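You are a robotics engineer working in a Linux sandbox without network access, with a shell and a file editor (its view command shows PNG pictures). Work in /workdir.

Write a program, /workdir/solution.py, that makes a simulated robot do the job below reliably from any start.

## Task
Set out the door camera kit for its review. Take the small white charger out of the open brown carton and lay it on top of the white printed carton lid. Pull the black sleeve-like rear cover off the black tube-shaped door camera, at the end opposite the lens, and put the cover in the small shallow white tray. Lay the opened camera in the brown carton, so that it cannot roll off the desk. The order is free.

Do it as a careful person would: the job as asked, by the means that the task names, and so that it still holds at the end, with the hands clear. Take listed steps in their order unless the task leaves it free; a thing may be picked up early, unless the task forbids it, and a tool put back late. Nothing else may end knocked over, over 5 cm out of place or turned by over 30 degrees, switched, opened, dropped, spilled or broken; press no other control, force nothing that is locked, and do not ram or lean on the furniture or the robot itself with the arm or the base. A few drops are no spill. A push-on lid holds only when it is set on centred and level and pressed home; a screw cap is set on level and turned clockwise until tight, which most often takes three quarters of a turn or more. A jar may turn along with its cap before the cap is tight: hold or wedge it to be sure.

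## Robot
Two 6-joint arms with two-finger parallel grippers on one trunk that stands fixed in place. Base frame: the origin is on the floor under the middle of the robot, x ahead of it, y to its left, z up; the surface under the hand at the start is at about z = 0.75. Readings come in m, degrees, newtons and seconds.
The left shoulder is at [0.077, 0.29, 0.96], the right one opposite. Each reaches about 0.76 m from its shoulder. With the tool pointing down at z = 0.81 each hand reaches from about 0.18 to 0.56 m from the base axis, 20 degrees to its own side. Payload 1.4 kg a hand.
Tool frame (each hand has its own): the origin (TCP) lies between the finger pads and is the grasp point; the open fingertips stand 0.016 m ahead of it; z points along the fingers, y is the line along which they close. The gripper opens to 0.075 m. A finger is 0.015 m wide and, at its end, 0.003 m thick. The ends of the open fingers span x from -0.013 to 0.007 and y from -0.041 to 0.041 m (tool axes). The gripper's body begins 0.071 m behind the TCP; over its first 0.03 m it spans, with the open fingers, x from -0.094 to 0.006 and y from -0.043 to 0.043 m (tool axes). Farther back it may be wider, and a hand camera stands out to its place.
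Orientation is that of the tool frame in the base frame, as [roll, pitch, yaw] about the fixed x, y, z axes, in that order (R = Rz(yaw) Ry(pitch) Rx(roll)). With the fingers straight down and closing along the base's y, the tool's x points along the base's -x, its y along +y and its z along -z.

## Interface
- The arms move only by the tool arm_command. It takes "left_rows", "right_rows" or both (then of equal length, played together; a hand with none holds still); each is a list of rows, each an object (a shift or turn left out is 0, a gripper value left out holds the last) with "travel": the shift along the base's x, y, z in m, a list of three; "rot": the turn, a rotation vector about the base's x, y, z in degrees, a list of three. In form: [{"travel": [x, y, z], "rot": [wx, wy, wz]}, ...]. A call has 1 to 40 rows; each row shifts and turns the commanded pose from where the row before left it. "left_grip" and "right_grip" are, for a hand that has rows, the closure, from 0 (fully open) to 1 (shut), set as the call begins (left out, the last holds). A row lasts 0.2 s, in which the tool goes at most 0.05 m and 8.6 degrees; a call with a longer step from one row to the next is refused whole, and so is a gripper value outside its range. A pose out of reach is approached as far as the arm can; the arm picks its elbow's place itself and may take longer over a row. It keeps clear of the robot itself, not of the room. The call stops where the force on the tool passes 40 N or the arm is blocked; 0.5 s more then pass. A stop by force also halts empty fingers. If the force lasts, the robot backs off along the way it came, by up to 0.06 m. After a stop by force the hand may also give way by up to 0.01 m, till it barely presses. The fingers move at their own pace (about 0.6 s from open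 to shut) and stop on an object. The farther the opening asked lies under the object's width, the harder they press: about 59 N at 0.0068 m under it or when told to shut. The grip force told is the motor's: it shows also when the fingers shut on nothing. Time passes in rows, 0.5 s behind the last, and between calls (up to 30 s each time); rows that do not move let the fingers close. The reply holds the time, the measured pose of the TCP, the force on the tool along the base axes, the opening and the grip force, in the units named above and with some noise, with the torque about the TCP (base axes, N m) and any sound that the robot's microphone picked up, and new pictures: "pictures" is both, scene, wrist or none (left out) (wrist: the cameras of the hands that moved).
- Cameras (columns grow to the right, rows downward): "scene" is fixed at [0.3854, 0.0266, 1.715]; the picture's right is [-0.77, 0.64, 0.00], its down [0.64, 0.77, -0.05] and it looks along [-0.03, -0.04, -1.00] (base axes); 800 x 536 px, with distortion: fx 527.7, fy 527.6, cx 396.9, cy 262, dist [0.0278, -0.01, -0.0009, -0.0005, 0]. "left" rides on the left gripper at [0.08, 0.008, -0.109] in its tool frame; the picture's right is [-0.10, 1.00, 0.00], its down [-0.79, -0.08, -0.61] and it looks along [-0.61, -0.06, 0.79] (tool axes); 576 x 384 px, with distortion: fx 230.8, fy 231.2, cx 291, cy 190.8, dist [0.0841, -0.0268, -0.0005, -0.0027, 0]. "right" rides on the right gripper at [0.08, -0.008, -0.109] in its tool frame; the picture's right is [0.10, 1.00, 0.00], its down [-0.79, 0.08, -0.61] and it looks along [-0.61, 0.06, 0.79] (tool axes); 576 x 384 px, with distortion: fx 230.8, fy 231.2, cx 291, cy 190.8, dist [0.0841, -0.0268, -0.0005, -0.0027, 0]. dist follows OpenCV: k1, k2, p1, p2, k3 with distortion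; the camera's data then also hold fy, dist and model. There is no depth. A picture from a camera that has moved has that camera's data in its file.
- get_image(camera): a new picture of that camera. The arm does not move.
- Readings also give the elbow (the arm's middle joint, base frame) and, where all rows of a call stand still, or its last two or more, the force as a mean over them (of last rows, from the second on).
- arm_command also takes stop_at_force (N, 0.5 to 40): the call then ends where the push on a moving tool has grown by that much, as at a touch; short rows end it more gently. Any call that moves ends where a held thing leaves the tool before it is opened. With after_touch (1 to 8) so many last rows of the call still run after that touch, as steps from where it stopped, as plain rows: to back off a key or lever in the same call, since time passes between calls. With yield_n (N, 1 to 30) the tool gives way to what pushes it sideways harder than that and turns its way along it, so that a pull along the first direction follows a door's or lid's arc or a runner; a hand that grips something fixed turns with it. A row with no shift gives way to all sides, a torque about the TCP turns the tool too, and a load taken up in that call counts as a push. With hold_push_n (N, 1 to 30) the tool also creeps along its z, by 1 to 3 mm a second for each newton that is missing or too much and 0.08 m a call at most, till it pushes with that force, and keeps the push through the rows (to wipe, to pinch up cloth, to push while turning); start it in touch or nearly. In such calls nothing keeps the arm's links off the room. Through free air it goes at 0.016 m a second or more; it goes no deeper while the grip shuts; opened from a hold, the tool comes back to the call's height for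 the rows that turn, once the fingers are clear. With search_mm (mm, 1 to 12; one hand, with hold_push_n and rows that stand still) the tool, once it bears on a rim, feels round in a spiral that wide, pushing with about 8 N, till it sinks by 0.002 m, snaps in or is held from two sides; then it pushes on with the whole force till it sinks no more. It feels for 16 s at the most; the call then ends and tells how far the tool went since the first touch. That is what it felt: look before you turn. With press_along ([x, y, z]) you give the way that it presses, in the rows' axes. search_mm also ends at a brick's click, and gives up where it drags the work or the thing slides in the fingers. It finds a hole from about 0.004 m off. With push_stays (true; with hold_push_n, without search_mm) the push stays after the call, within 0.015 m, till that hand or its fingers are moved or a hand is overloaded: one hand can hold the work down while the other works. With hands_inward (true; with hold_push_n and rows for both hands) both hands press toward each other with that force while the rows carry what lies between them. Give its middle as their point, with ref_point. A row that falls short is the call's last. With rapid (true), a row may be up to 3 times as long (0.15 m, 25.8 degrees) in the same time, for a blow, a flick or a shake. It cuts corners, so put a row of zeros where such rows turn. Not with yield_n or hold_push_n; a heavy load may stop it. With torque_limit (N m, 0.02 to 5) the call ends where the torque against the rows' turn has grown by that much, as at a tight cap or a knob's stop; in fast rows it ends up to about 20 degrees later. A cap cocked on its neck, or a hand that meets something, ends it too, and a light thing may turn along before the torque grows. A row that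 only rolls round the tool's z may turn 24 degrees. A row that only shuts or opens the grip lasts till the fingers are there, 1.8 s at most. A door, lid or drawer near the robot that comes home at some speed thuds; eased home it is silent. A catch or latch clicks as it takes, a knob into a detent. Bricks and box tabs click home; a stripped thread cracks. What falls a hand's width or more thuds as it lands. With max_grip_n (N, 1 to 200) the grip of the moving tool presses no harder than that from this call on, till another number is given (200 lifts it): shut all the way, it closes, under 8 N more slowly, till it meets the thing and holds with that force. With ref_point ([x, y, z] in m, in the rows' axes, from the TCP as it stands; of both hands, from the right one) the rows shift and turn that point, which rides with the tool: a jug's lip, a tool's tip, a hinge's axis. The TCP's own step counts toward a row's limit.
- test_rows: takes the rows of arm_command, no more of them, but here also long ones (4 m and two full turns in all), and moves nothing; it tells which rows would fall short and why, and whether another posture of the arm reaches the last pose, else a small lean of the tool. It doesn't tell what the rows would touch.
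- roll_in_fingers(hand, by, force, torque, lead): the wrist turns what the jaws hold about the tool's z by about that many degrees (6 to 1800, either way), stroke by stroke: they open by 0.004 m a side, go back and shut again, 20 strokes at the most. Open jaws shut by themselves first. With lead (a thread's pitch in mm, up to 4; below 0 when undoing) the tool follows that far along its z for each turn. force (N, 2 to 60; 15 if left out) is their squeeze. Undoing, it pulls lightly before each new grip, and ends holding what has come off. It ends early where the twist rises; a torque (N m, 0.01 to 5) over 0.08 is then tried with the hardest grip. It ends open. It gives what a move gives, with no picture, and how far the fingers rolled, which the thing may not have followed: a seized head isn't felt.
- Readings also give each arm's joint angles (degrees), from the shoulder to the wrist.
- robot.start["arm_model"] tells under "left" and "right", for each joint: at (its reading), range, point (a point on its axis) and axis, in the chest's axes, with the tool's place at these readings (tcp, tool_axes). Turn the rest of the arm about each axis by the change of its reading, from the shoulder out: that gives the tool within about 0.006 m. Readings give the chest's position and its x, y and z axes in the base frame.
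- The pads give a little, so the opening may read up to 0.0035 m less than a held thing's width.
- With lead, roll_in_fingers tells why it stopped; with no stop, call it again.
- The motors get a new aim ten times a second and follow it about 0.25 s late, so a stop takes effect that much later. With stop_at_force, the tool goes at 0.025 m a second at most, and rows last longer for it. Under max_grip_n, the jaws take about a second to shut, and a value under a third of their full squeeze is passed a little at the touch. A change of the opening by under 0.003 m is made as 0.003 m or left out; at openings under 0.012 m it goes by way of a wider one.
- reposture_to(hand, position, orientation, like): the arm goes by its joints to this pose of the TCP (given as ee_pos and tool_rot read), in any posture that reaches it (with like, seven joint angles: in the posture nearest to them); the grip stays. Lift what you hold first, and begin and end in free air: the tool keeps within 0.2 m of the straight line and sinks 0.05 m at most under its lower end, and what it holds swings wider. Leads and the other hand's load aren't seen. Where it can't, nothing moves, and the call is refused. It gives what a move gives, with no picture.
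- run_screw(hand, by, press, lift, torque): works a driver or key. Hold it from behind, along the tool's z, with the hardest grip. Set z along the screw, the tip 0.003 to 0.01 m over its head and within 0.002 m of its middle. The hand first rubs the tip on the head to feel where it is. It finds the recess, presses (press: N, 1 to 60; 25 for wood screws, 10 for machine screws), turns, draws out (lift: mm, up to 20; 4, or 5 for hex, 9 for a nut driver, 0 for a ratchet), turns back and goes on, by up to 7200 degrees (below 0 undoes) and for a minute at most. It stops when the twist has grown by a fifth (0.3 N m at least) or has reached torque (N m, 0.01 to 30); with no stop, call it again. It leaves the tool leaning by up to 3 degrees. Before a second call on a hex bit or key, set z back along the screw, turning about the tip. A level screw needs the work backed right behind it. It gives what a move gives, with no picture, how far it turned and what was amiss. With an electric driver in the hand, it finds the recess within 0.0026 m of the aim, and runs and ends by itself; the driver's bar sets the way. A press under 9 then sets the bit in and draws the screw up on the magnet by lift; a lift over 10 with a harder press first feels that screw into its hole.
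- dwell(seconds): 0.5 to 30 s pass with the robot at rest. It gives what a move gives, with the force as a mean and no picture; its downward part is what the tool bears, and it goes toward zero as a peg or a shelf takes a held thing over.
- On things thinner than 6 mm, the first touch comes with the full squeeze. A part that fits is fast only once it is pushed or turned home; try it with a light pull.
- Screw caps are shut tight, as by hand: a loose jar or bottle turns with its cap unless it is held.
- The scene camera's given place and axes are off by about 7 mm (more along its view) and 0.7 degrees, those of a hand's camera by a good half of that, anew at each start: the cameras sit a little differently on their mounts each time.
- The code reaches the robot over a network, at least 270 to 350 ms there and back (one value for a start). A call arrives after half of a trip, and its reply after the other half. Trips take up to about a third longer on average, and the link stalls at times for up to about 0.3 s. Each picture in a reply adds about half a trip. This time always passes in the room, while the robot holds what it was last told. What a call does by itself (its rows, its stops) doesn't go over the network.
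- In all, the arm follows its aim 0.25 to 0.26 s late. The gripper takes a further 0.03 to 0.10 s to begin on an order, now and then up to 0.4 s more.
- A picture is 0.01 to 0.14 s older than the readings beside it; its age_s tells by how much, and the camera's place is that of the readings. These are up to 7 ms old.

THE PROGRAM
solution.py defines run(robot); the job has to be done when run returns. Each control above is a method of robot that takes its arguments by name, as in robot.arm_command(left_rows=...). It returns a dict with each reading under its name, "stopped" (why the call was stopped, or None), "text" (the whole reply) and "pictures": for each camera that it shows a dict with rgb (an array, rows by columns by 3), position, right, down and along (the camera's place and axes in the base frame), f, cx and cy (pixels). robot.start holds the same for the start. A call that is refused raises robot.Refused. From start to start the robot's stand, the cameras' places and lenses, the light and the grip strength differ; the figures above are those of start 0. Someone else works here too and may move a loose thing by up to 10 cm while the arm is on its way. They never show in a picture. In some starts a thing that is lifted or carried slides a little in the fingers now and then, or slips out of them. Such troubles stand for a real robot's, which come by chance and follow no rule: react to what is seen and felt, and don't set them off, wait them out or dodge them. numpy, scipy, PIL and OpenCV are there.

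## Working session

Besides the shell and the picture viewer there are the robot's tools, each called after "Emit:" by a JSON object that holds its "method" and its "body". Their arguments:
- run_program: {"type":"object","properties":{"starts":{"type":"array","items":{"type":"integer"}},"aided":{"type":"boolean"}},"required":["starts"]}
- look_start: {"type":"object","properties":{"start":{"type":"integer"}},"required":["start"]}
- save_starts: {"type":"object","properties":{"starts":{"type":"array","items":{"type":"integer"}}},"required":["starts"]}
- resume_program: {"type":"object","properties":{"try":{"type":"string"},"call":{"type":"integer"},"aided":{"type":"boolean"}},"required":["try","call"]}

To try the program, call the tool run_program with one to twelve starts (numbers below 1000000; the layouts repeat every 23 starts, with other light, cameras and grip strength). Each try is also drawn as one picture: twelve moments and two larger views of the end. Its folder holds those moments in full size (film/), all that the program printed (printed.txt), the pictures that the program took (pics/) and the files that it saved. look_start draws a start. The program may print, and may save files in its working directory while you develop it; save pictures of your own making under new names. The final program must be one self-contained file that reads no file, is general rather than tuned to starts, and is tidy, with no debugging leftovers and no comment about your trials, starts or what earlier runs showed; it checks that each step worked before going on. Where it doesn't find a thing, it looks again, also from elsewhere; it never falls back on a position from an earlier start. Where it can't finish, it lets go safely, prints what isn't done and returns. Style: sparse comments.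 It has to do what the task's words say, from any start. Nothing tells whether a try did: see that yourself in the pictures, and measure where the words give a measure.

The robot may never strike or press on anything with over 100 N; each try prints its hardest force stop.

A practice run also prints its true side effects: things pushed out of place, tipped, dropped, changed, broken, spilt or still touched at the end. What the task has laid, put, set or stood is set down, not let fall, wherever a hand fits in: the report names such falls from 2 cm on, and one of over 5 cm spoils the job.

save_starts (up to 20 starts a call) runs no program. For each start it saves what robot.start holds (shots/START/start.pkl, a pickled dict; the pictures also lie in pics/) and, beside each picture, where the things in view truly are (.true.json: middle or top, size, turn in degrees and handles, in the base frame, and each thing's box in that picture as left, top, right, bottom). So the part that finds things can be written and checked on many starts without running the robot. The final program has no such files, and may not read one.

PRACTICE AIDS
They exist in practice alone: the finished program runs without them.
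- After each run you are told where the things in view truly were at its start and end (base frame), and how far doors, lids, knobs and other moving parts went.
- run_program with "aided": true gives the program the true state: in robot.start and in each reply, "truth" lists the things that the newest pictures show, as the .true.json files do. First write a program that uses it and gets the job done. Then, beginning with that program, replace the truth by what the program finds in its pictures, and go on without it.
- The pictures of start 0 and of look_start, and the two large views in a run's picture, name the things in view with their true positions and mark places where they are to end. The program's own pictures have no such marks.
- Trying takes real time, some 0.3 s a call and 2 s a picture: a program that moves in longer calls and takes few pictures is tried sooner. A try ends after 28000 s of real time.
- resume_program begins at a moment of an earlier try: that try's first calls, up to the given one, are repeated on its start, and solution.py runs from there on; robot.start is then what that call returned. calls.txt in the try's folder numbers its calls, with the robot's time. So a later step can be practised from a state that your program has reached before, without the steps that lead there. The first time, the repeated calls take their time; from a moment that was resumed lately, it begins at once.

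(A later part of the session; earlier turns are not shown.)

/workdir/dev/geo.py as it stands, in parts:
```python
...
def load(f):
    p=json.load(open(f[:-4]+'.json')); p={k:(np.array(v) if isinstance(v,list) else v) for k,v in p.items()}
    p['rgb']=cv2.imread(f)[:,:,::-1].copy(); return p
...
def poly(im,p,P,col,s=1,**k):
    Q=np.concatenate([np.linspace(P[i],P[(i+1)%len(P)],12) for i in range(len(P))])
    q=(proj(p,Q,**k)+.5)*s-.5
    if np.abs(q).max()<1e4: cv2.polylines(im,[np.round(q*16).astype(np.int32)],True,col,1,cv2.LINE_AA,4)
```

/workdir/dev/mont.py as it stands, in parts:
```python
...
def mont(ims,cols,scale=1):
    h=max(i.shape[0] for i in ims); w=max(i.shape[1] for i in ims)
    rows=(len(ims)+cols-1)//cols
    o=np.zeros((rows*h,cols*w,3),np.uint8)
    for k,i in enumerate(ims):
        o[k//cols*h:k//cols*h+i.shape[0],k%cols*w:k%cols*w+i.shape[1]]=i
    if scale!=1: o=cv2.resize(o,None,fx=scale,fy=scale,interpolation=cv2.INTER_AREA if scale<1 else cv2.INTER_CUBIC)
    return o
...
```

```bash
cd /workdir && cat dev/aided1.py && cat dev/show.py dev/show2.py dev/geo.py dev/mont.py dev/crop.py dev/trace.py; nproc; free -g
```

```text
import pickle
class Load:
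    def __init__(s,name,width,grip): s.name,s.width,s.grip=name,width,grip
class Spy:
    def __init__(s,robot): s.r=robot; s.start=robot.start; s.Refused=robot.Refused; s.log=[]; s.tag='start'; s.truth={}; s.take(robot.start,'start',{})
    def take(s,r,k,kw):
        for t in r.get('truth',[]): s.truth[t['name']]=t
        s.log.append(dict(tag=s.tag,call=k,kw={a:b for a,b in kw.items() if 'rows' not in a},r=r))
    def __getattr__(s,k):
        def f(**kw):
            r=getattr(s.r,k)(**kw); s.take(r,k,kw); return r
        return f
def true_world(spy):
    T=spy.truth; w={}
    for n,k in (('carton','camera carton'),('lid','carton lid'),('tray','parts tray')):
        if k in T: w[n]=Pose(T[k]['centre'][:2]+[DESK],turn(T[k]['yaw']+180))
    c=np.array(T['door camera']['centre']); 
    w['camera']=Pose(c,turn(heading_of(np.array(T['rear cover']['centre'])-np.array(T['fisheye lens']['centre'])),0,-3))
    t=T['usb charger']; w['charger']=Pose(t['centre'],turn(t['yaw']+90,0,90-t['tilt']))
    return w
def look(A,spy,hand,tag):
    spy.tag=tag; A.picture(hand); spy.tag=''; return true_world(spy)
def best(hand,cands,need=12):
    sc=[(min(reach_margin(hand,c),reach_margin(hand,c+0.05*UP)),i) for i,c in enumerate(cands)]
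    for m,i in sc:
        if m>need: return i
    return max(sc)[1]
def pick(A,spy,hand,name,grasps,opening):
    w=true_world(spy)
    for _ in range(3):
        gs=grasps(w[name]); g=gs[best(hand,gs)]
        hv=g+0.055*UP
        A.travel(hand,g+0.09*UP+-0.02*turn(bearing(hand,g.p))[:,0],**{hand+'_grip':1-opening/0.075}); A.travel(hand,hv)
        old=w[name]; w=look(A,spy,hand,'hover '+name)
        if norm(old.p-w[name].p)<0.01: break
        print('MOVED',name,old.p,w[name].p)
    A.approach(hand,g); look(A,spy,hand,'at '+name)
    op=A.jaws(hand,0); print('grip',name,op)
    if op<0.015: raise Retry('missed')
    A.held[hand]=Load(name,op,g.inv*w[name]); look(A,spy,hand,'gripped '+name)
def place(A,spy,hand,Rs,tilt):
    load=A.held[hand]; name=load.name; goal=GOALS[name]; w=true_world(spy)
    for _ in range(3):
        G=w[goal]; b=bearing(hand,G.p)
        cs=[resting(name,G.p+(0.012*turn(G.heading)[:,0] if name=='opened camera' else 0),R,DESK+FLOORS[goal])*load.grip.inv for R in Rs(G)]
        c=cs[best(hand,cs)]
        vs=[]
        for t in (5,15,25,35):
            R=tool(b,t); d=R@[-0.2,0,0.98]
            vs.append(Pose(G.p+0.02*UP-0.235*d-R@[0.08,0,-0.109],R))
        v=vs[best(hand,vs,5)]
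        A.travel(hand,v); w=look(A,spy,hand,'over '+goal)
        if norm(G.p-w[goal].p)<0.01: break
        print('MOVED',goal,G.p,w[goal].p)
    A.travel(hand,c+0.06*UP); look(A,spy,hand,'hover '+goal)
    A.approach(hand,c+-0.002*UP,tries=2); look(A,spy,hand,'at '+goal)
    del A.held[hand]; A.jaws(hand,load.width+0.012); A.rise(hand,c.p[2]+0.07); look(A,spy,hand,'left '+goal)
    A.rise(hand,0.88); A.travel(hand,v); look(A,spy,hand,'after '+goal)
def run(robot):
    spy=Spy(robot); A=Arms(spy)
    try:
        A.park(); look(A,spy,'scene','survey')
        pick(A,spy,'left','charger',lambda c:[Pose(c([-0.019,0,0]),tool(c.heading,a)) for a in (10,14,18,22,26,30,35)],0.066)
        A.rise('left',0.885); look(A,spy,'left','lifted charger')
        place(A,spy,'left',lambda G:[turn(G.heading+h,0,d) for h in (180,-135,-90) for d in (24,30,36)],0)
        A.park(); look(A,spy,'scene','survey2')
        pick(A,spy,'left','camera',lambda c:[Pose(c([WAIST_AT,0,0])+0.006*UP,tool(c.heading,28,b)) for b in (0,-5,-10,-15,-20,-25,-30)],0.056)
        A.rise('left',0.85); look(A,spy,'left','lifted camera')
        C=Pose([0.45,-0.06,0.845],turn(-105,15)); e=C.R[:,0]
        A.travel('left',C*Pose([WAIST_AT,0,0.006],tool(0,28,0)))
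        A.travel('right',Pose([0.36,-0.28,0.90],tool(60,40)),right_grip=0.15)
        look(A,spy,'left','show'); 
        C=A.pose('left')*A.held['left'].grip
        g=Pose(C([0.028,0,0]),tool(75,65,-15))
        A.travel('right',Pose(g.p+0.05*e+0.02*UP,tool(75,40,-15))); look(A,spy,'right','cover 40')
        A.travel('right',g+0.05*e); look(A,spy,'right','cover far')
        if spy.log[-1]['r'].get('truth') and 'rear cover' in spy.truth: g=Pose(np.array(spy.truth['rear cover']['centre'])+0.005*e,g.R)
        A.approach('right',g,e); look(A,spy,'right','at cover'); look(A,spy,'left','at cover')
        op=A.jaws('right',0); print('grip cover',op)
        A.held['right']=Load('cover',op,g.inv*Pose(g.p-0.005*e,turn(-105,15)))
        d0=A.pose('right').p-A.pose('left').p
        A.shift('right',0.08*e,0.005); print('pulled',(A.pose('right').p-A.pose('left').p-d0)@e,'pop' in A.reading['text'])
        A.held['left'].name='opened camera'
        look(A,spy,'right','pulled'); look(A,spy,'left','pulled')
        A.travel('right',Pose([0.40,-0.25,0.85],tool(45,40)))
        A.rise('left',0.87)
        place(A,spy,'left',lambda G:[turn(G.heading,b,-3) for b in (0,-5,-10,-15,-20,5,10)],0)
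        A.travel('left',Pose([0.3,0.4,0.95],tool(20,10)))
        place(A,spy,'right',lambda G:[turn(G.heading+180+h,b,-d) for h in (0,-20) for d in (20,25,15) for b in (0,15,-15)],0)
    except Retry as e:
        print('RETRY',e, A.reading['stopped'],[l for l in A.reading['text'].split('\n') if 'heard' in l], 'after',[l['tag'] for l in spy.log if l['tag']][-1])
        for h in HANDS: look(A,spy,h,'trouble')
    finally:
        try:
            A.held={}; A.park(); look(A,spy,'scene','final')
        finally:
            for l in spy.log:
                l['r']=dict(l['r'])
            pickle.dump(spy.log,open('log.pkl','wb'))
import sys,pickle,cv2,numpy as np
from mont import mont
run=sys.argv[1]; log=pickle.load(open(f'{run}/log.pkl','rb'))
pat=sys.argv[2] if len(sys.argv)>2 else ''
import re
ims=[]
for k,l in enumerate(log[1:],1):
    for c,p in l['r'].get('pictures',{}).items():
        if not re.search(pat,l['tag']+' '+c): continue
        i=(255*(p['rgb'][:,:,::-1]/255.)**.65).astype(np.uint8); i=cv2.resize(i,(576,384),interpolation=cv2.INTER_AREA)
        cv2.putText(i,f"{k} {l['tag']} {c}",(5,372),0,0.75,(0,255,0),2); ims.append(i)
cols=int(sys.argv[3]) if len(sys.argv)>3 else 5
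cv2.imwrite('v/a.png',mont(ims,cols,min(1,1900/576/cols)))
import sys,pickle,cv2,numpy as np,re
from mont import mont
cols=int(sys.argv[1]); ims=[]
for a in sys.argv[2:]:
    run,pat=a.split(':'); log=pickle.load(open(f'runs/{run}/log.pkl','rb'))
    for k,l in enumerate(log[1:],1):
        for c,p in l['r'].get('pictures',{}).items():
            if not re.search(pat,f"{k} {l['tag']} {c}"): continue
            i=(255*(p['rgb'][:,:,::-1]/255.)**.65).astype(np.uint8); i=cv2.resize(i,(576,384),interpolation=cv2.INTER_AREA)
            cv2.putText(i,f"{run[4:]} {k} {l['tag']} {c}",(5,372),0,0.7,(0,255,0),2); ims.append(i)
cv2.imwrite('v/a.png',mont(ims,cols,min(1,1800/576/cols)))
import json,cv2,numpy as np,math
from scipy.spatial.transform import Rotation as Rot
def load(f):
    p=json.load(open(f[:-4]+'.json')); p={k:(np.array(v) if isinstance(v,list) else v) for k,v in p.items()}
    p['rgb']=cv2.imread(f)[:,:,::-1].copy(); return p
def camR(p):
    R=np.array([p['right'],p['down'],p['along']]).T
    u,_,vt=np.linalg.svd(R); return u@vt
def proj(p,X,R=None,t=None):
    R=camR(p) if R is None else R; t=p['position'] if t is None else t
    c=(np.asarray(X,float)-t)@R
    x,y=c[...,0]/c[...,2],c[...,1]/c[...,2]
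    k1,k2,p1,p2,k3=p['dist']; r2=x*x+y*y; g=1+r2*(k1+r2*(k2+r2*k3))
    return np.stack([p['f']*(x*g+2*p1*x*y+p2*(r2+2*x*x))+p['cx'],p['fy']*(y*g+p1*(r2+2*y*y)+2*p2*x*y)+p['cy']],-1)
def rect(c,size,yaw,z):
    a=math.radians(yaw);u=np.array([math.cos(a),math.sin(a),0]);v=np.array([-u[1],u[0],0])
    return np.array([[c[0],c[1],z]+i*u*size[0]/2+j*v*size[1]/2 for i,j in((1,1),(-1,1),(-1,-1),(1,-1))])
def poly(im,p,P,col,s=1,**k):
    Q=np.concatenate([np.linspace(P[i],P[(i+1)%len(P)],12) for i in range(len(P))])
    q=(proj(p,Q,**k)+.5)*s-.5
    if np.abs(q).max()<1e4: cv2.polylines(im,[np.round(q*16).astype(np.int32)],True,col,1,cv2.LINE_AA,4)
import cv2,numpy as np,sys
def mont(ims,cols,scale=1):
    h=max(i.shape[0] for i in ims); w=max(i.shape[1] for i in ims)
    rows=(len(ims)+cols-1)//cols
    o=np.zeros((rows*h,cols*w,3),np.uint8)
    for k,i in enumerate(ims):
        o[k//cols*h:k//cols*h+i.shape[0],k%cols*w:k%cols*w+i.shape[1]]=i
    if scale!=1: o=cv2.resize(o,None,fx=scale,fy=scale,interpolation=cv2.INTER_AREA if scale<1 else cv2.INTER_CUBIC)
    return o
if __name__=='__main__':
    ims=[]
    for s in range(1,13):
        i=cv2.imread(f'shots/{s}/pics/000_scene.png'); cv2.putText(i,str(s),(10,40),0,1.3,(0,255,0),2); ims.append(i)
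    cv2.imwrite('v/a.png',mont(ims,3,0.75))
    ims=[]
    for s in range(13,25):
        i=cv2.imread(f'shots/{s}/pics/000_scene.png'); cv2.putText(i,str(s),(10,40),0,1.3,(0,255,0),2); ims.append(i)
    cv2.imwrite('v/b.png',mont(ims,3,0.75))
import sys,cv2,numpy as np
from mont import mont
# crop.py out cols size gamma file:cx:cy:half ...
out,cols,size,g=sys.argv[1],int(sys.argv[2]),int(sys.argv[3]),float(sys.argv[4])
ims=[]
for a in sys.argv[5:]:
    f,cx,cy,h=a.split(':');cx,cy,h=int(cx),int(cy),int(h)
    i=cv2.imread(f); i=cv2.getRectSubPix(i,(2*h,2*h),(cx-.5,cy-.5))
    i=(255*(i/255.)**g).astype(np.uint8)
    i=cv2.resize(i,(size,size),interpolation=cv2.INTER_CUBIC)
    cv2.putText(i,f.split('/')[-1][:-4],(5,18),0,0.55,(0,255,0),1); ims.append(i)
cv2.imwrite(out,mont(ims,cols))
import sys,pickle,numpy as np
log=pickle.load(open(f'{sys.argv[1]}/log.pkl','rb'))
a,b=int(sys.argv[2]),int(sys.argv[3]); names=sys.argv[4].split(',')
for k,l in list(enumerate(log))[a:b]:
    r=l['r']; T={t['name']:t for t in r.get('truth',[])}
    s=f"{k} {l['tag'] or l['call']} t={r.get('clock')} L{r.get('left_ee_pos')} {r.get('left_opening')} R{r.get('right_ee_pos')} {r.get('right_opening')} "
    s+=' '.join(f"{n[:6]}{T[n]['centre']}{T[n]['yaw']:.0f}/{T[n]['tilt']}" for n in names if n in T)
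    print(s.replace(', ',','),r.get('stopped') or '',r.get('heard',''))
2
               total        used        free      shared  buff/cache   available
Mem:               3           0           3           0           0           3
Swap:              0           0           0
```

```bash
cd /workdir && python3 dev/show.py runs/006_start2 "" 5
```

```text
(no output)
```

View /workdir/v/a.png

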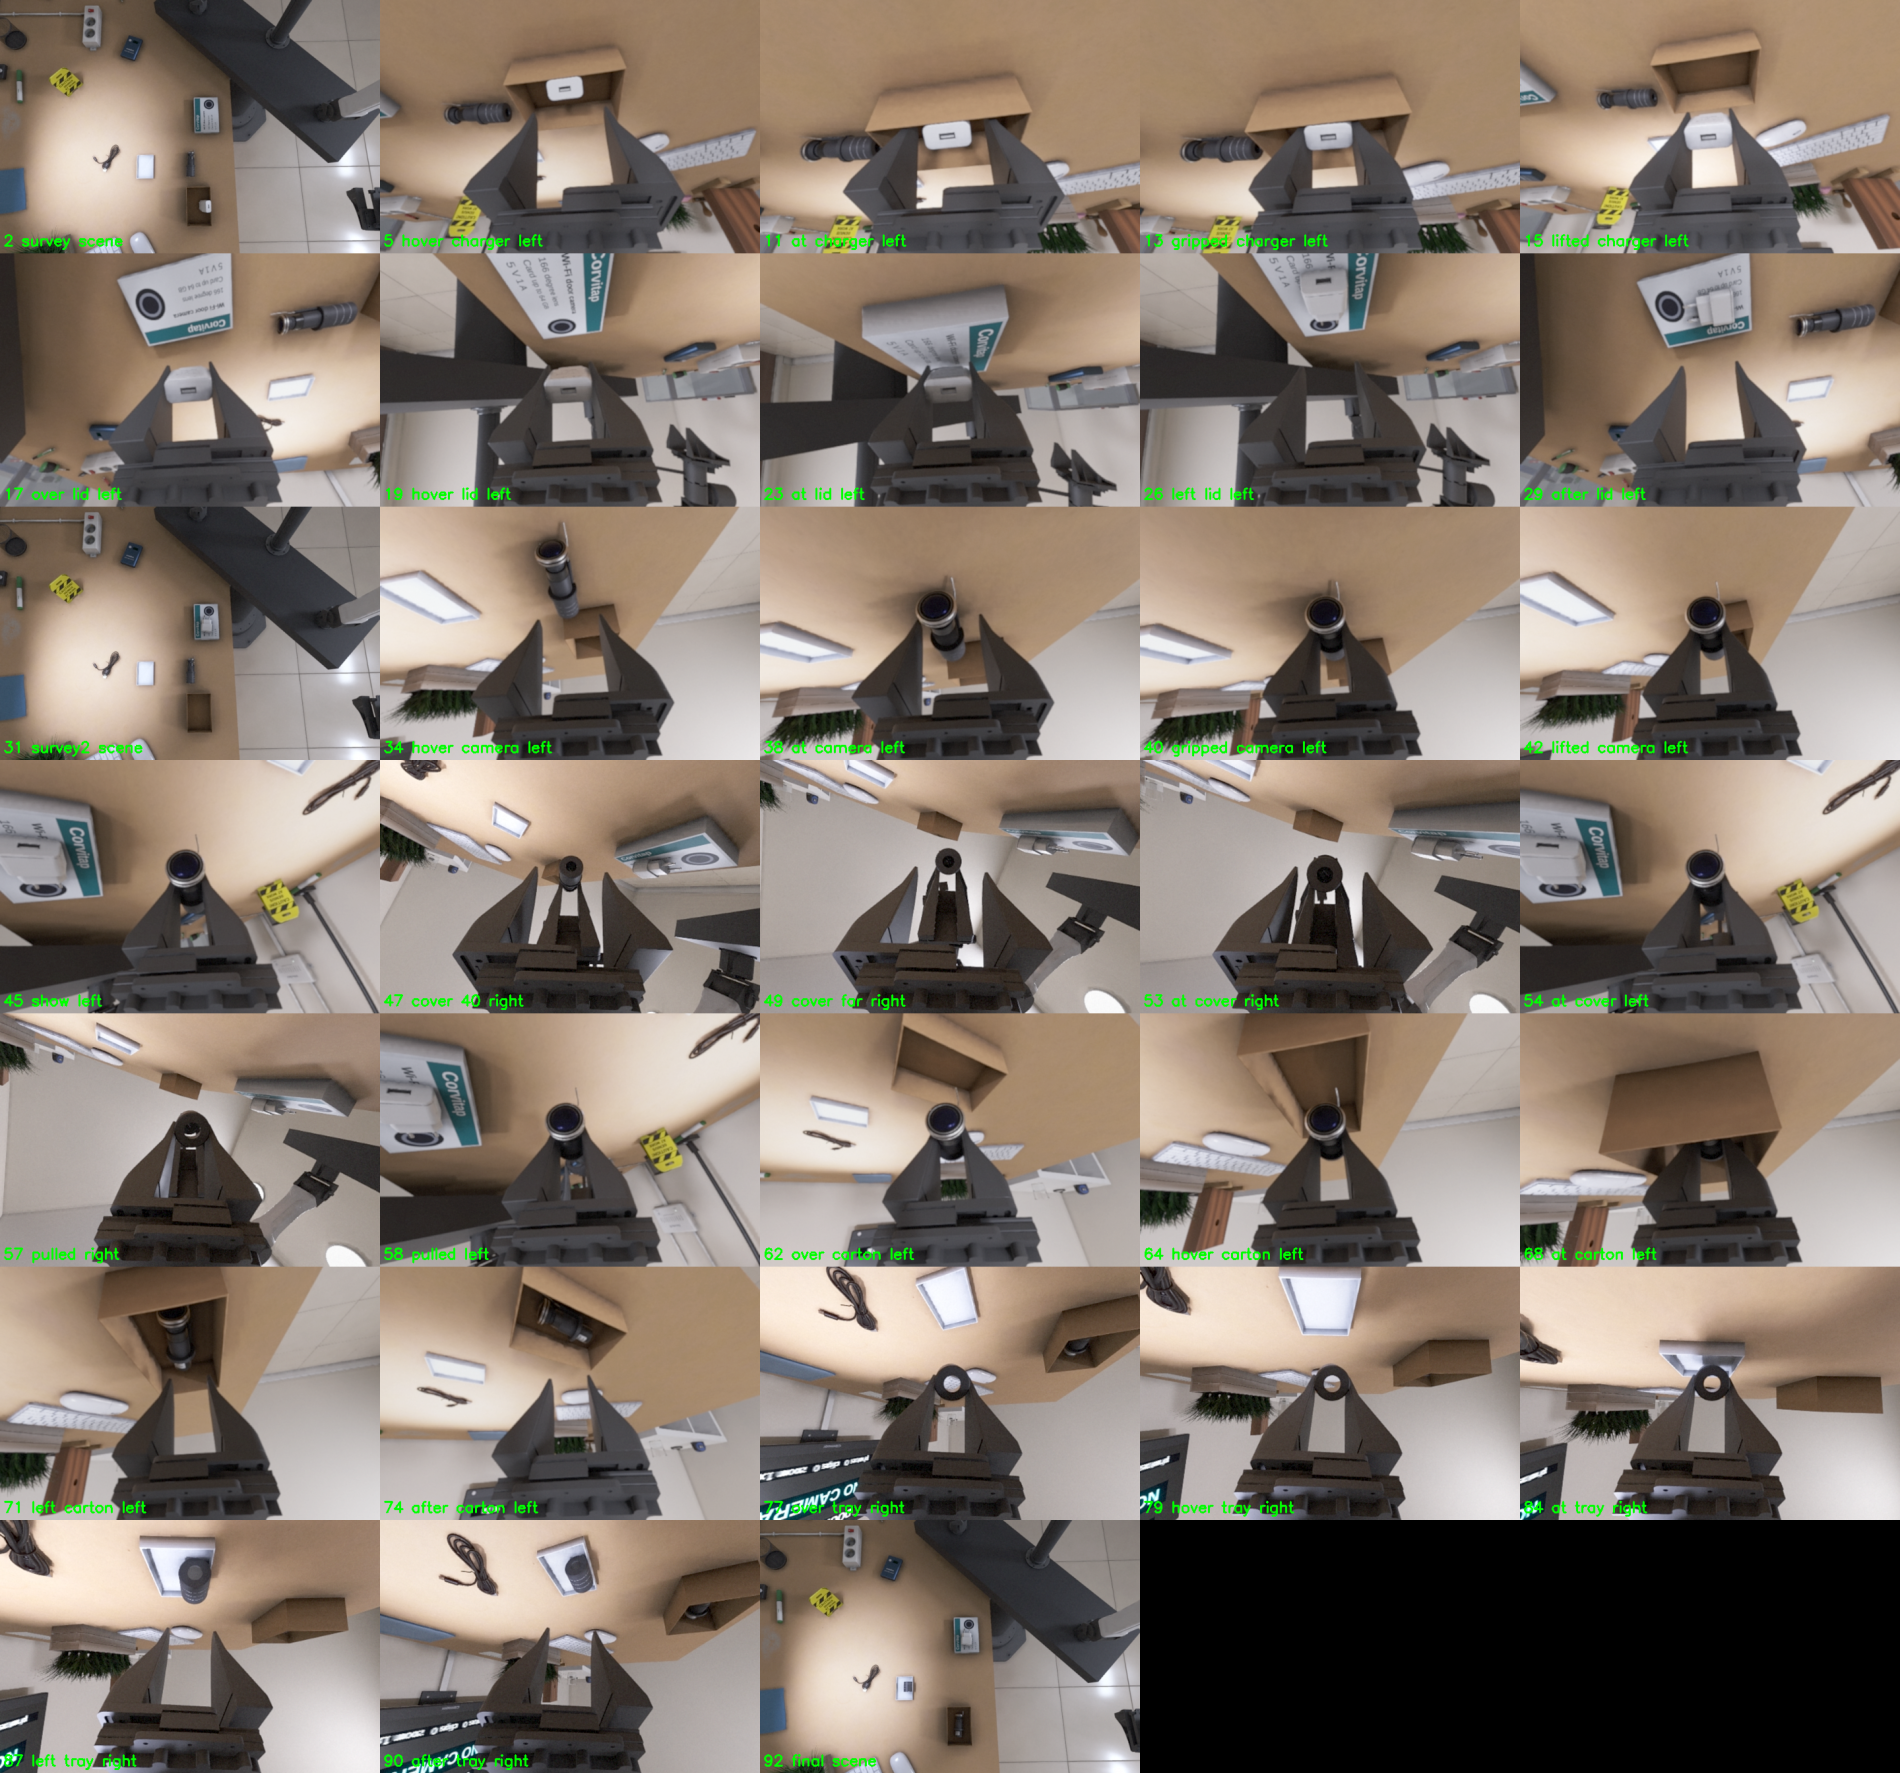

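```bash
cd /workdir && cat > dev/t.py <<'E'
import sys,pickle,cv2,numpy as np,glob
from mont import mont
ims=[]
for run in sorted(glob.glob('runs/00[56]*')):
    log=pickle.load(open(f'{run}/log.pkl','rb'))
    for l in log:
        if l['tag']=='survey':
            p=l['r']['pictures']['scene']; i=p['rgb'][:,:,::-1].copy(); cv2.putText(i,run[9:]+' f=%d'%p['f'],(10,40),0,1.2,(0,255,0),2); ims.append(i)
print({k:(v if k!='rgb' else v.shape) for k,v in p.items()})
cv2.imwrite('v/a.png',mont(ims,3,0.8))
print(l['r'].keys())
for t in l['r']['truth']: print(t)
E
python3 dev/t.py
```

```text
{'position': array([0.6275, 0.059 , 1.69  ]), 'right': array([0.1611, 0.9869, 0.    ]), 'down': array([ 0.9353, -0.1527, -0.3192]), 'along': array([-0.3151,  0.0514, -0.9477]), 'f': 607.4, 'cx': 396.9, 'cy': 262.0, 'fy': 607.4, 'dist': array([ 0.0278, -0.01  , -0.0009, -0.0005,  0.    ]), 'model': 'radial', 'age_s': 0.098, 'rgb': (536, 800, 3)}
dict_keys(['stopped', 'text', 'taken', 'truth', 'pictures'])
{'name': 'usb charger', 'centre': [0.579, 0.212, 0.762], 'size': [0.038, 0.022, 0.064], 'yaw': -136.0, 'tilt': 90, 'foot_top_z': [0.751, 0.773]}
{'name': 'carton lid', 'centre': [0.325, 0.0, 0.761], 'size': [0.136, 0.091, 0.022], 'yaw': -135.0, 'tilt': 0, 'foot_top_z': [0.75, 0.772]}
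{'name': 'door camera', 'centre': [0.503, 0.088, 0.767], 'size': [0.035, 0.035, 0.059], 'yaw': 131.0, 'tilt': 87, 'foot_top_z': [0.742, 0.793]}
{'name': 'camera carton', 'centre': [0.583, 0.207, 0.775], 'size': [0.13, 0.085, 0.05], 'yaw': -136.0, 'tilt': 0, 'foot_top_z': [0.75, 0.8]}
{'name': 'power bank button', 'centre': [0.312, -0.431, 0.773], 'handles': [[0.312, -0.431, 0.774]], 'moves': 'slides', 'axis': [0.0, 0.0, -1.0], 'now': -0.0, 'shut_open': [0.0, 0.002]}
{'name': 'mains switch', 'centre': [0.337, -0.625, 0.795], 'handles': [[0.341, -0.629, 0.799], [0.331, -0.62, 0.797]], 'moves': 'turns', 'axis': [0.71, 0.71, 0.0], 'pivot': [0.337, -0.625, 0.794], 'now': -11.0, 'shut_open': [-11.0, 11.0]}
{'name': 'power bank', 'centre': [0.329, -0.408, 0.761], 'size': [0.062, 0.022, 0.094], 'yaw': -65.0, 'tilt': 90, 'foot_top_z': [0.75, 0.772]}
{'name': 'pen', 'centre': [0.177, -0.658, 0.755], 'size': [0.142, 0.012, 0.01], 'yaw': -115.0, 'tilt': 0, 'foot_top_z': [0.75, 0.76]}
{'name': 'stubby screwdriver', 'centre': [0.226, -0.749, 0.766], 'size': [0.095, 0.036, 0.033], 'yaw': -25.0, 'tilt': 0, 'foot_top_z': [0.75, 0.783], 'handles': [[0.203, -0.739, 0.766]]}
{'name': 'back leaf', 'centre': [0.604, -0.484, 0.81], 'handles': [[0.574, -0.491, 0.78]], 'moves': 'turns', 'axis': [-1.0, 0.02, 0.0], 'pivot': [0.604, -0.468, 0.866], 'now': 28.0, 'shut_open': [0.0, 28.0]}
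{'name': 'caution sign', 'centre': [0.604, -0.454, 0.81], 'size': [0.076, 0.034, 0.119], 'yaw': 179.0, 'tilt': 0, 'foot_top_z': [0.75, 0.869]}
```

View /workdir/v/a.png

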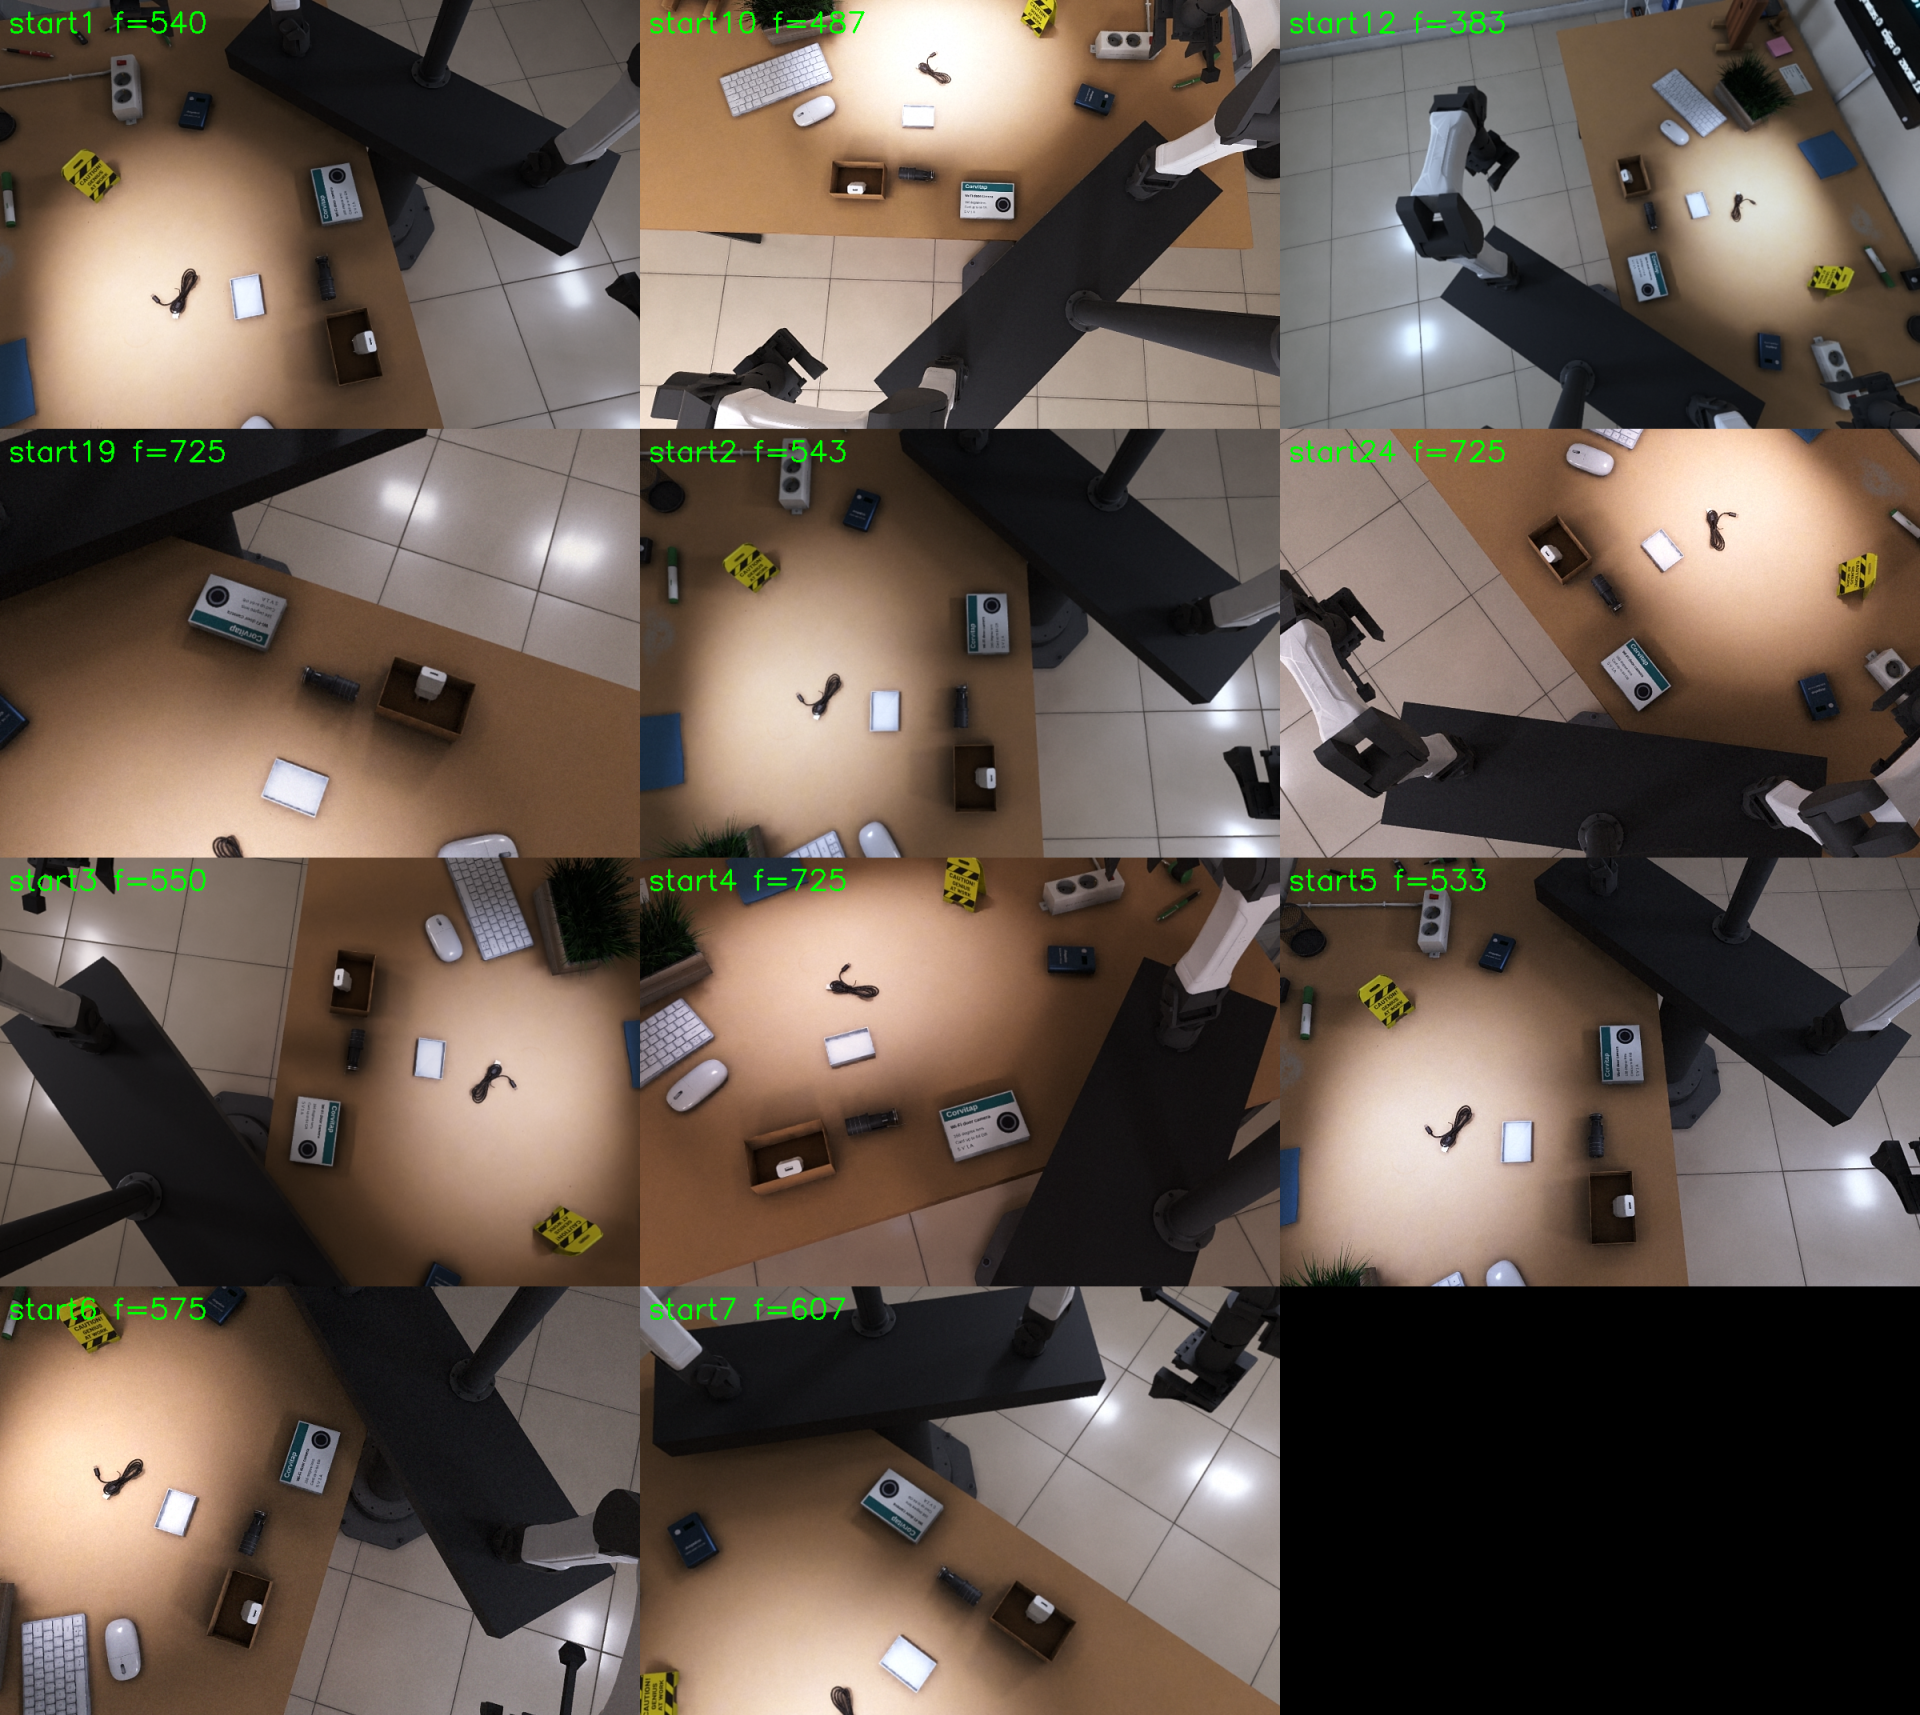

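```bash
cd /workdir && cat > dev/data.py <<'E'
import pickle,glob,numpy as np,re,os
def shots(runs,pat):
    for run in sorted(glob.glob('runs/'+runs)):
        if not os.path.exists(run+'/log.pkl'): continue
        log=pickle.load(open(f'{run}/log.pkl','rb')); reading=None; T={}
        for k,l in enumerate(log):
            r=l['r']
            if 'left_ee_pos' in r: reading=r
            T=dict(T); T.update({t['name']:t for t in r.get('truth',[])})
            for c,p in r.get('pictures',{}).items():
                if re.search(pat,f"{l['tag']} {c}"): yield dict(run=run[5:],k=k,tag=l['tag'],cam=c,pic=p,reading=reading,truth=T)
E
cat > dev/t.py <<'E'
import cv2,numpy as np
from data import shots
from mont import mont
ims=[]
def cr(s,cx,cy,h):
    i=s['pic']['rgb'][:,:,::-1]; i=cv2.getRectSubPix(np.ascontiguousarray(i),(2*h,2*h),(cx-.5,cy-.5)); i=(255*(i/255.)**.6).astype(np.uint8)
    ims.append(cv2.resize(i,(600,600),interpolation=cv2.INTER_CUBIC))
for s in shots('006_start2','hover charger'): cr(s,150,170,65); cr(s,280,135,60)
for s in shots('006_start2','after lid'): cr(s,475,110,75); cr(s,280,75,95)
for s in shots('006_start2','after carton'): cr(s,285,85,90)
for s in shots('006_start2','hover camera'): cr(s,275,105,90)
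cv2.imwrite('v/a.png',mont(ims,3))
import json
for s in shots('006_start2','after carton'):
    for n,t in s['truth'].items():
        if re_:=any(w in n for w in('camera','lens','cover','ring','anten','card')): print(t)
for st in range(0,24):
    j=json.load(open(f'shots/{st}/pics/000_left.json')); k=json.load(open(f'shots/{st}/pics/000_right.json')); print(st,j['f'],k['f'],end=' | ')
E
python3 dev/t.py
```

```text
{'name': 'door camera', 'centre': [0.592, 0.213, 0.769], 'size': [0.035, 0.035, 0.059], 'yaw': 129.0, 'tilt': 87, 'foot_top_z': [0.743, 0.794]}
{'name': 'camera carton', 'centre': [0.584, 0.207, 0.775], 'size': [0.13, 0.085, 0.05], 'yaw': -135.0, 'tilt': 0, 'foot_top_z': [0.75, 0.8]}
{'name': 'camera antenna', 'centre': [0.565, 0.207, 0.758], 'handles': [[0.57, 0.21, 0.76]], 'moves': 'turns', 'axis': [0.4, -0.39, -0.83], 'pivot': [0.587, 0.225, 0.761], 'now': 0.9, 'shut_open': [0.0, 90.0]}
{'name': 'rear cover', 'centre': [0.398, -0.243, 0.839], 'size': [0.031, 0.031, 0.036], 'yaw': -75.0, 'tilt': 66, 'foot_top_z': [0.812, 0.867]}
{'name': 'focus ring', 'centre': [0.568, 0.192, 0.767], 'handles': [[0.568, 0.192, 0.767]], 'moves': 'turns', 'axis': [-0.75, -0.66, -0.06], 'pivot': [0.568, 0.192, 0.767], 'now': 59.8, 'shut_open': [0.0, 120.0]}
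{'name': 'fisheye lens', 'centre': [0.56, 0.185, 0.766], 'size': [0.03, 0.03, 0.015], 'yaw': -20.0, 'tilt': 93, 'foot_top_z': [0.75, 0.783]}
0 230.8 230.8 | 1 230.8 230.8 | 2 230.8 230.8 | 3 230.8 230.8 | 4 230.8 230.8 | 5 230.8 230.8 | 6 230.8 230.8 | 7 230.8 230.8 | 8 230.8 230.8 | 9 230.8 230.8 | 10 230.8 230.8 | 11 230.8 230.8 | 12 230.8 230.8 | 13 230.8 230.8 | 14 230.8 230.8 | 15 230.8 230.8 | 16 230.8 230.8 | 17 230.8 230.8 | 18 230.8 230.8 | 19 230.8 230.8 | 20 230.8 230.8 | 21 230.8 230.8 | 22 230.8 230.8 | 23 230.8 230.8 | 
```

View /workdir/v/a.png

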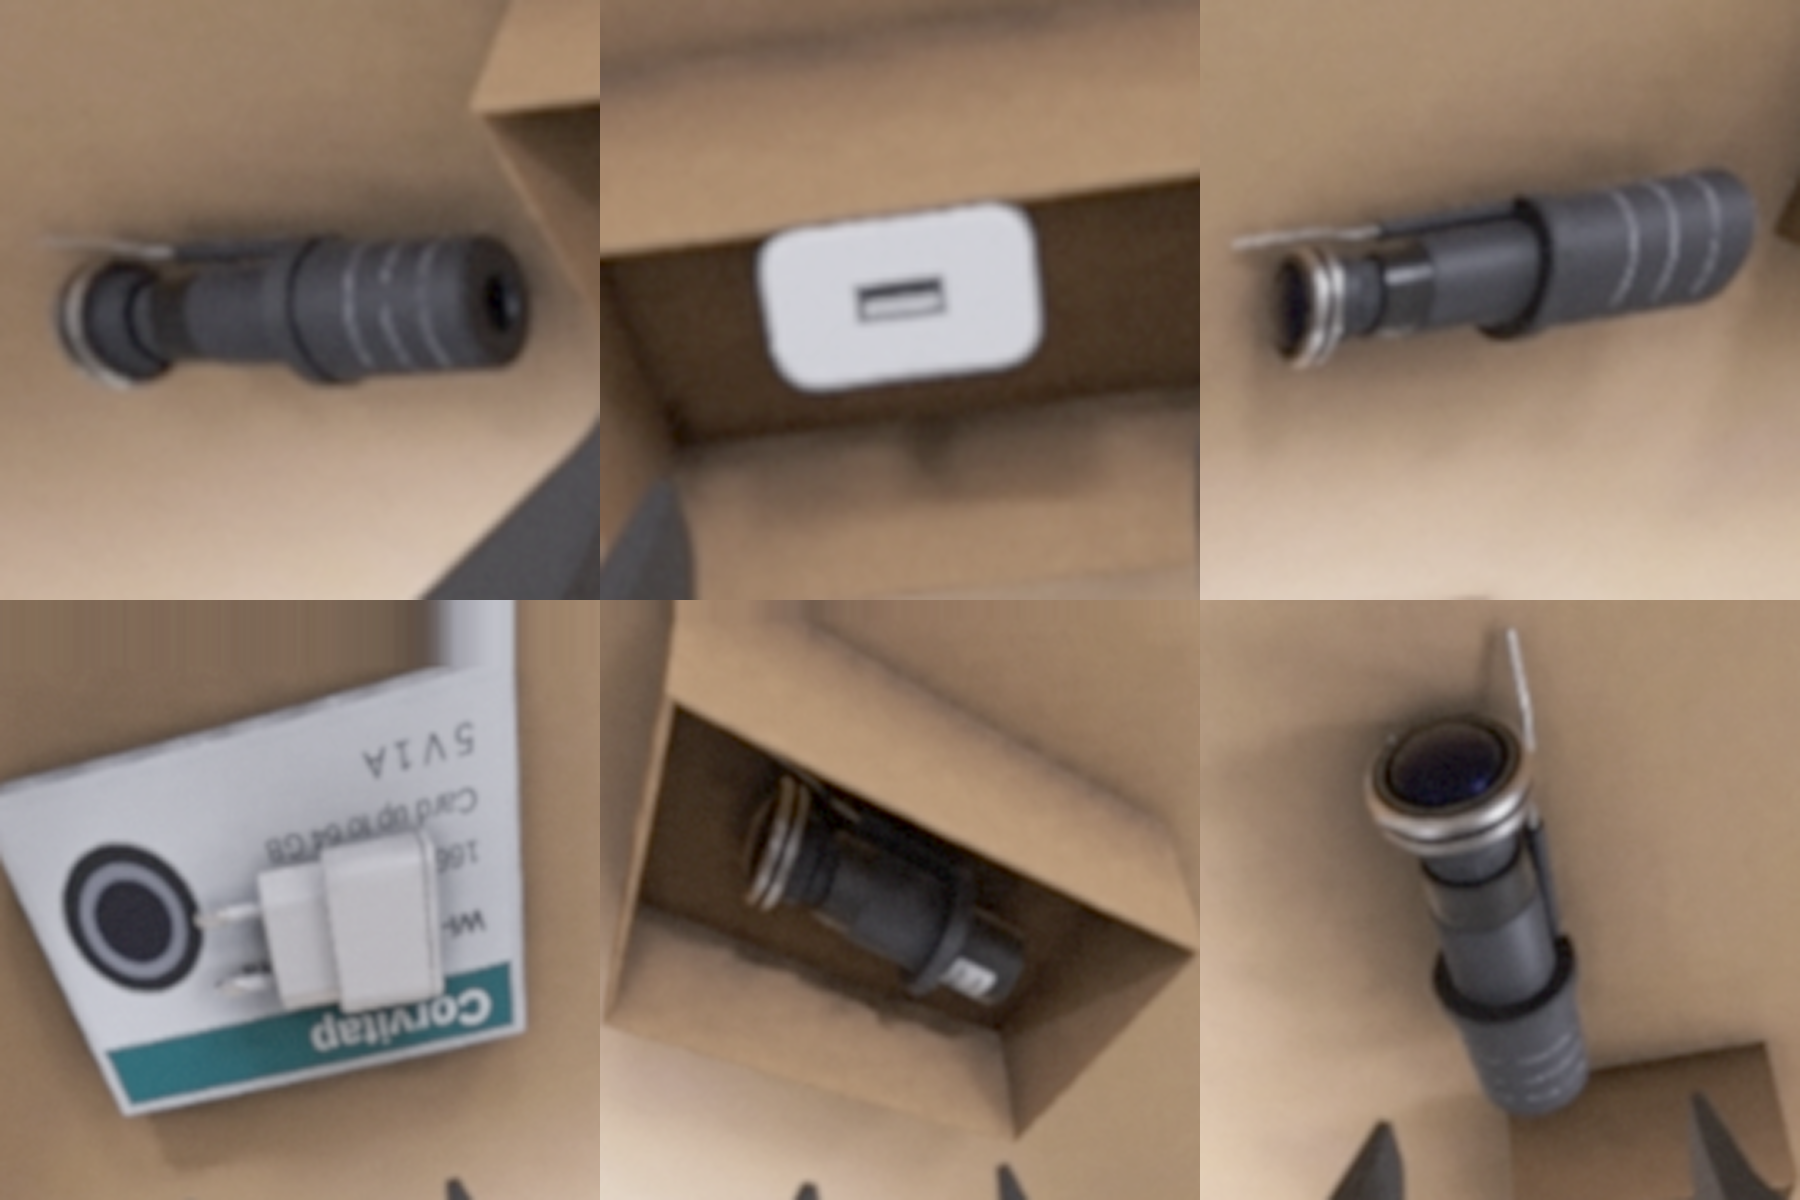

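```bash
cd /workdir && cat > dev/t.py <<'E'
import cv2,numpy as np,pickle,sys
sys.path.insert(0,'src')
from mont import mont
from geo import *
from scipy.spatial.transform import Rotation as Rot
ims=[]
for st in range(0,24):
    S=pickle.load(open(f'shots/{st}/start.pkl','rb'))
    for h in ('left','right'):
        p=S['pictures'][h]; R=Rot.from_euler('xyz',S[h+'_tool_rot'],degrees=True).as_matrix(); t=np.array(S[h+'_ee_pos'])
        if h=='left': print(st,np.round((p['position']-t)@R,4),np.round(p['along']@R,2),p['f'],p['cx'],p['cy'],S[h+'_opening'])
        if st<9:
            o=S[h+'_opening']/2
            i=(255*(p['rgb'][:,:,::-1]/255.)**.6).astype(np.uint8); i=cv2.resize(i,None,fx=3,fy=3,interpolation=cv2.INTER_CUBIC)
            for s in (-1,1):
                poly(i,p,np.array([[.006,s*o,-.02],[.006,s*o,.016],[.006,s*(o+.003),.016],[.006,s*(o+.0115),-.02]])@R.T+t,(0,255,0),3)
                poly(i,p,np.array([[.006,s*o,.016],[-.002,s*o,.016],[-.03,s*o,-.02]])@R.T+t,(0,0,255),3)
            ims.append(i[400:720,560:1200])
cv2.imwrite('v/a.png',mont(ims,3))
E
python3 dev/t.py
```

```text
0 [ 0.0792  0.0078 -0.109 ] [-0.61 -0.06  0.79] 230.8 291.0 190.8 0.0751
1 [ 0.0788  0.0075 -0.109 ] [-0.61 -0.06  0.79] 230.8 291.0 190.8 0.0749
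2 [ 0.0811  0.0081 -0.1091] [-0.61 -0.06  0.79] 230.8 291.0 190.8 0.075
3 [ 0.0809  0.0072 -0.109 ] [-0.61 -0.06  0.79] 230.8 291.0 190.8 0.075
4 [ 0.081   0.0074 -0.1089] [-0.61 -0.06  0.79] 230.8 291.0 190.8 0.075
5 [ 0.0792  0.0081 -0.1089] [-0.61 -0.06  0.79] 230.8 291.0 190.8 0.075
6 [ 0.0808  0.0084 -0.1087] [-0.61 -0.06  0.79] 230.8 291.0 190.8 0.075
7 [ 0.0812  0.0086 -0.1091] [-0.61 -0.06  0.79] 230.8 291.0 190.8 0.075
8 [ 0.0795  0.0086 -0.1092] [-0.61 -0.06  0.79] 230.8 291.0 190.8 0.075
9 [ 0.0811  0.008  -0.1091] [-0.61 -0.06  0.79] 230.8 291.0 190.8 0.0749
10 [ 0.0811  0.0081 -0.109 ] [-0.61 -0.06  0.79] 230.8 291.0 190.8 0.0749
11 [ 0.0792  0.0073 -0.1091] [-0.61 -0.06  0.79] 230.8 291.0 190.8 0.075
12 [ 0.0794  0.0073 -0.1092] [-0.61 -0.06  0.79] 230.8 291.0 190.8 0.075
13 [ 0.0795  0.0086 -0.1088] [-0.61 -0.06  0.79] 230.8 291.0 190.8 0.075
14 [ 0.079   0.0076 -0.1086] [-0.61 -0.06  0.79] 230.8 291.0 190.8 0.0749
15 [ 0.0803  0.0069 -0.1091] [-0.61 -0.06  0.79] 230.8 291.0 190.8 0.0749
16 [ 0.0799  0.0074 -0.1091] [-0.61 -0.06  0.79] 230.8 291.0 190.8 0.0749
17 [ 0.0795  0.0085 -0.1094] [-0.61 -0.06  0.79] 230.8 291.0 190.8 0.075
18 [ 0.0799  0.0084 -0.109 ] [-0.61 -0.06  0.79] 230.8 291.0 190.8 0.0749
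19 [ 0.0787  0.0085 -0.1091] [-0.61 -0.06  0.79] 230.8 291.0 190.8 0.075
20 [ 0.0811  0.0079 -0.1091] [-0.61 -0.06  0.79] 230.8 291.0 190.8 0.0749
21 [ 0.0807  0.0087 -0.1089] [-0.61 -0.06  0.79] 230.8 291.0 190.8 0.075
22 [ 0.0794  0.0082 -0.1088] [-0.61 -0.06  0.79] 230.8 291.0 190.8 0.0751
23 [ 0.0795  0.0088 -0.1091] [-0.61 -0.06  0.79] 230.8 291.0 190.8 0.0749
```

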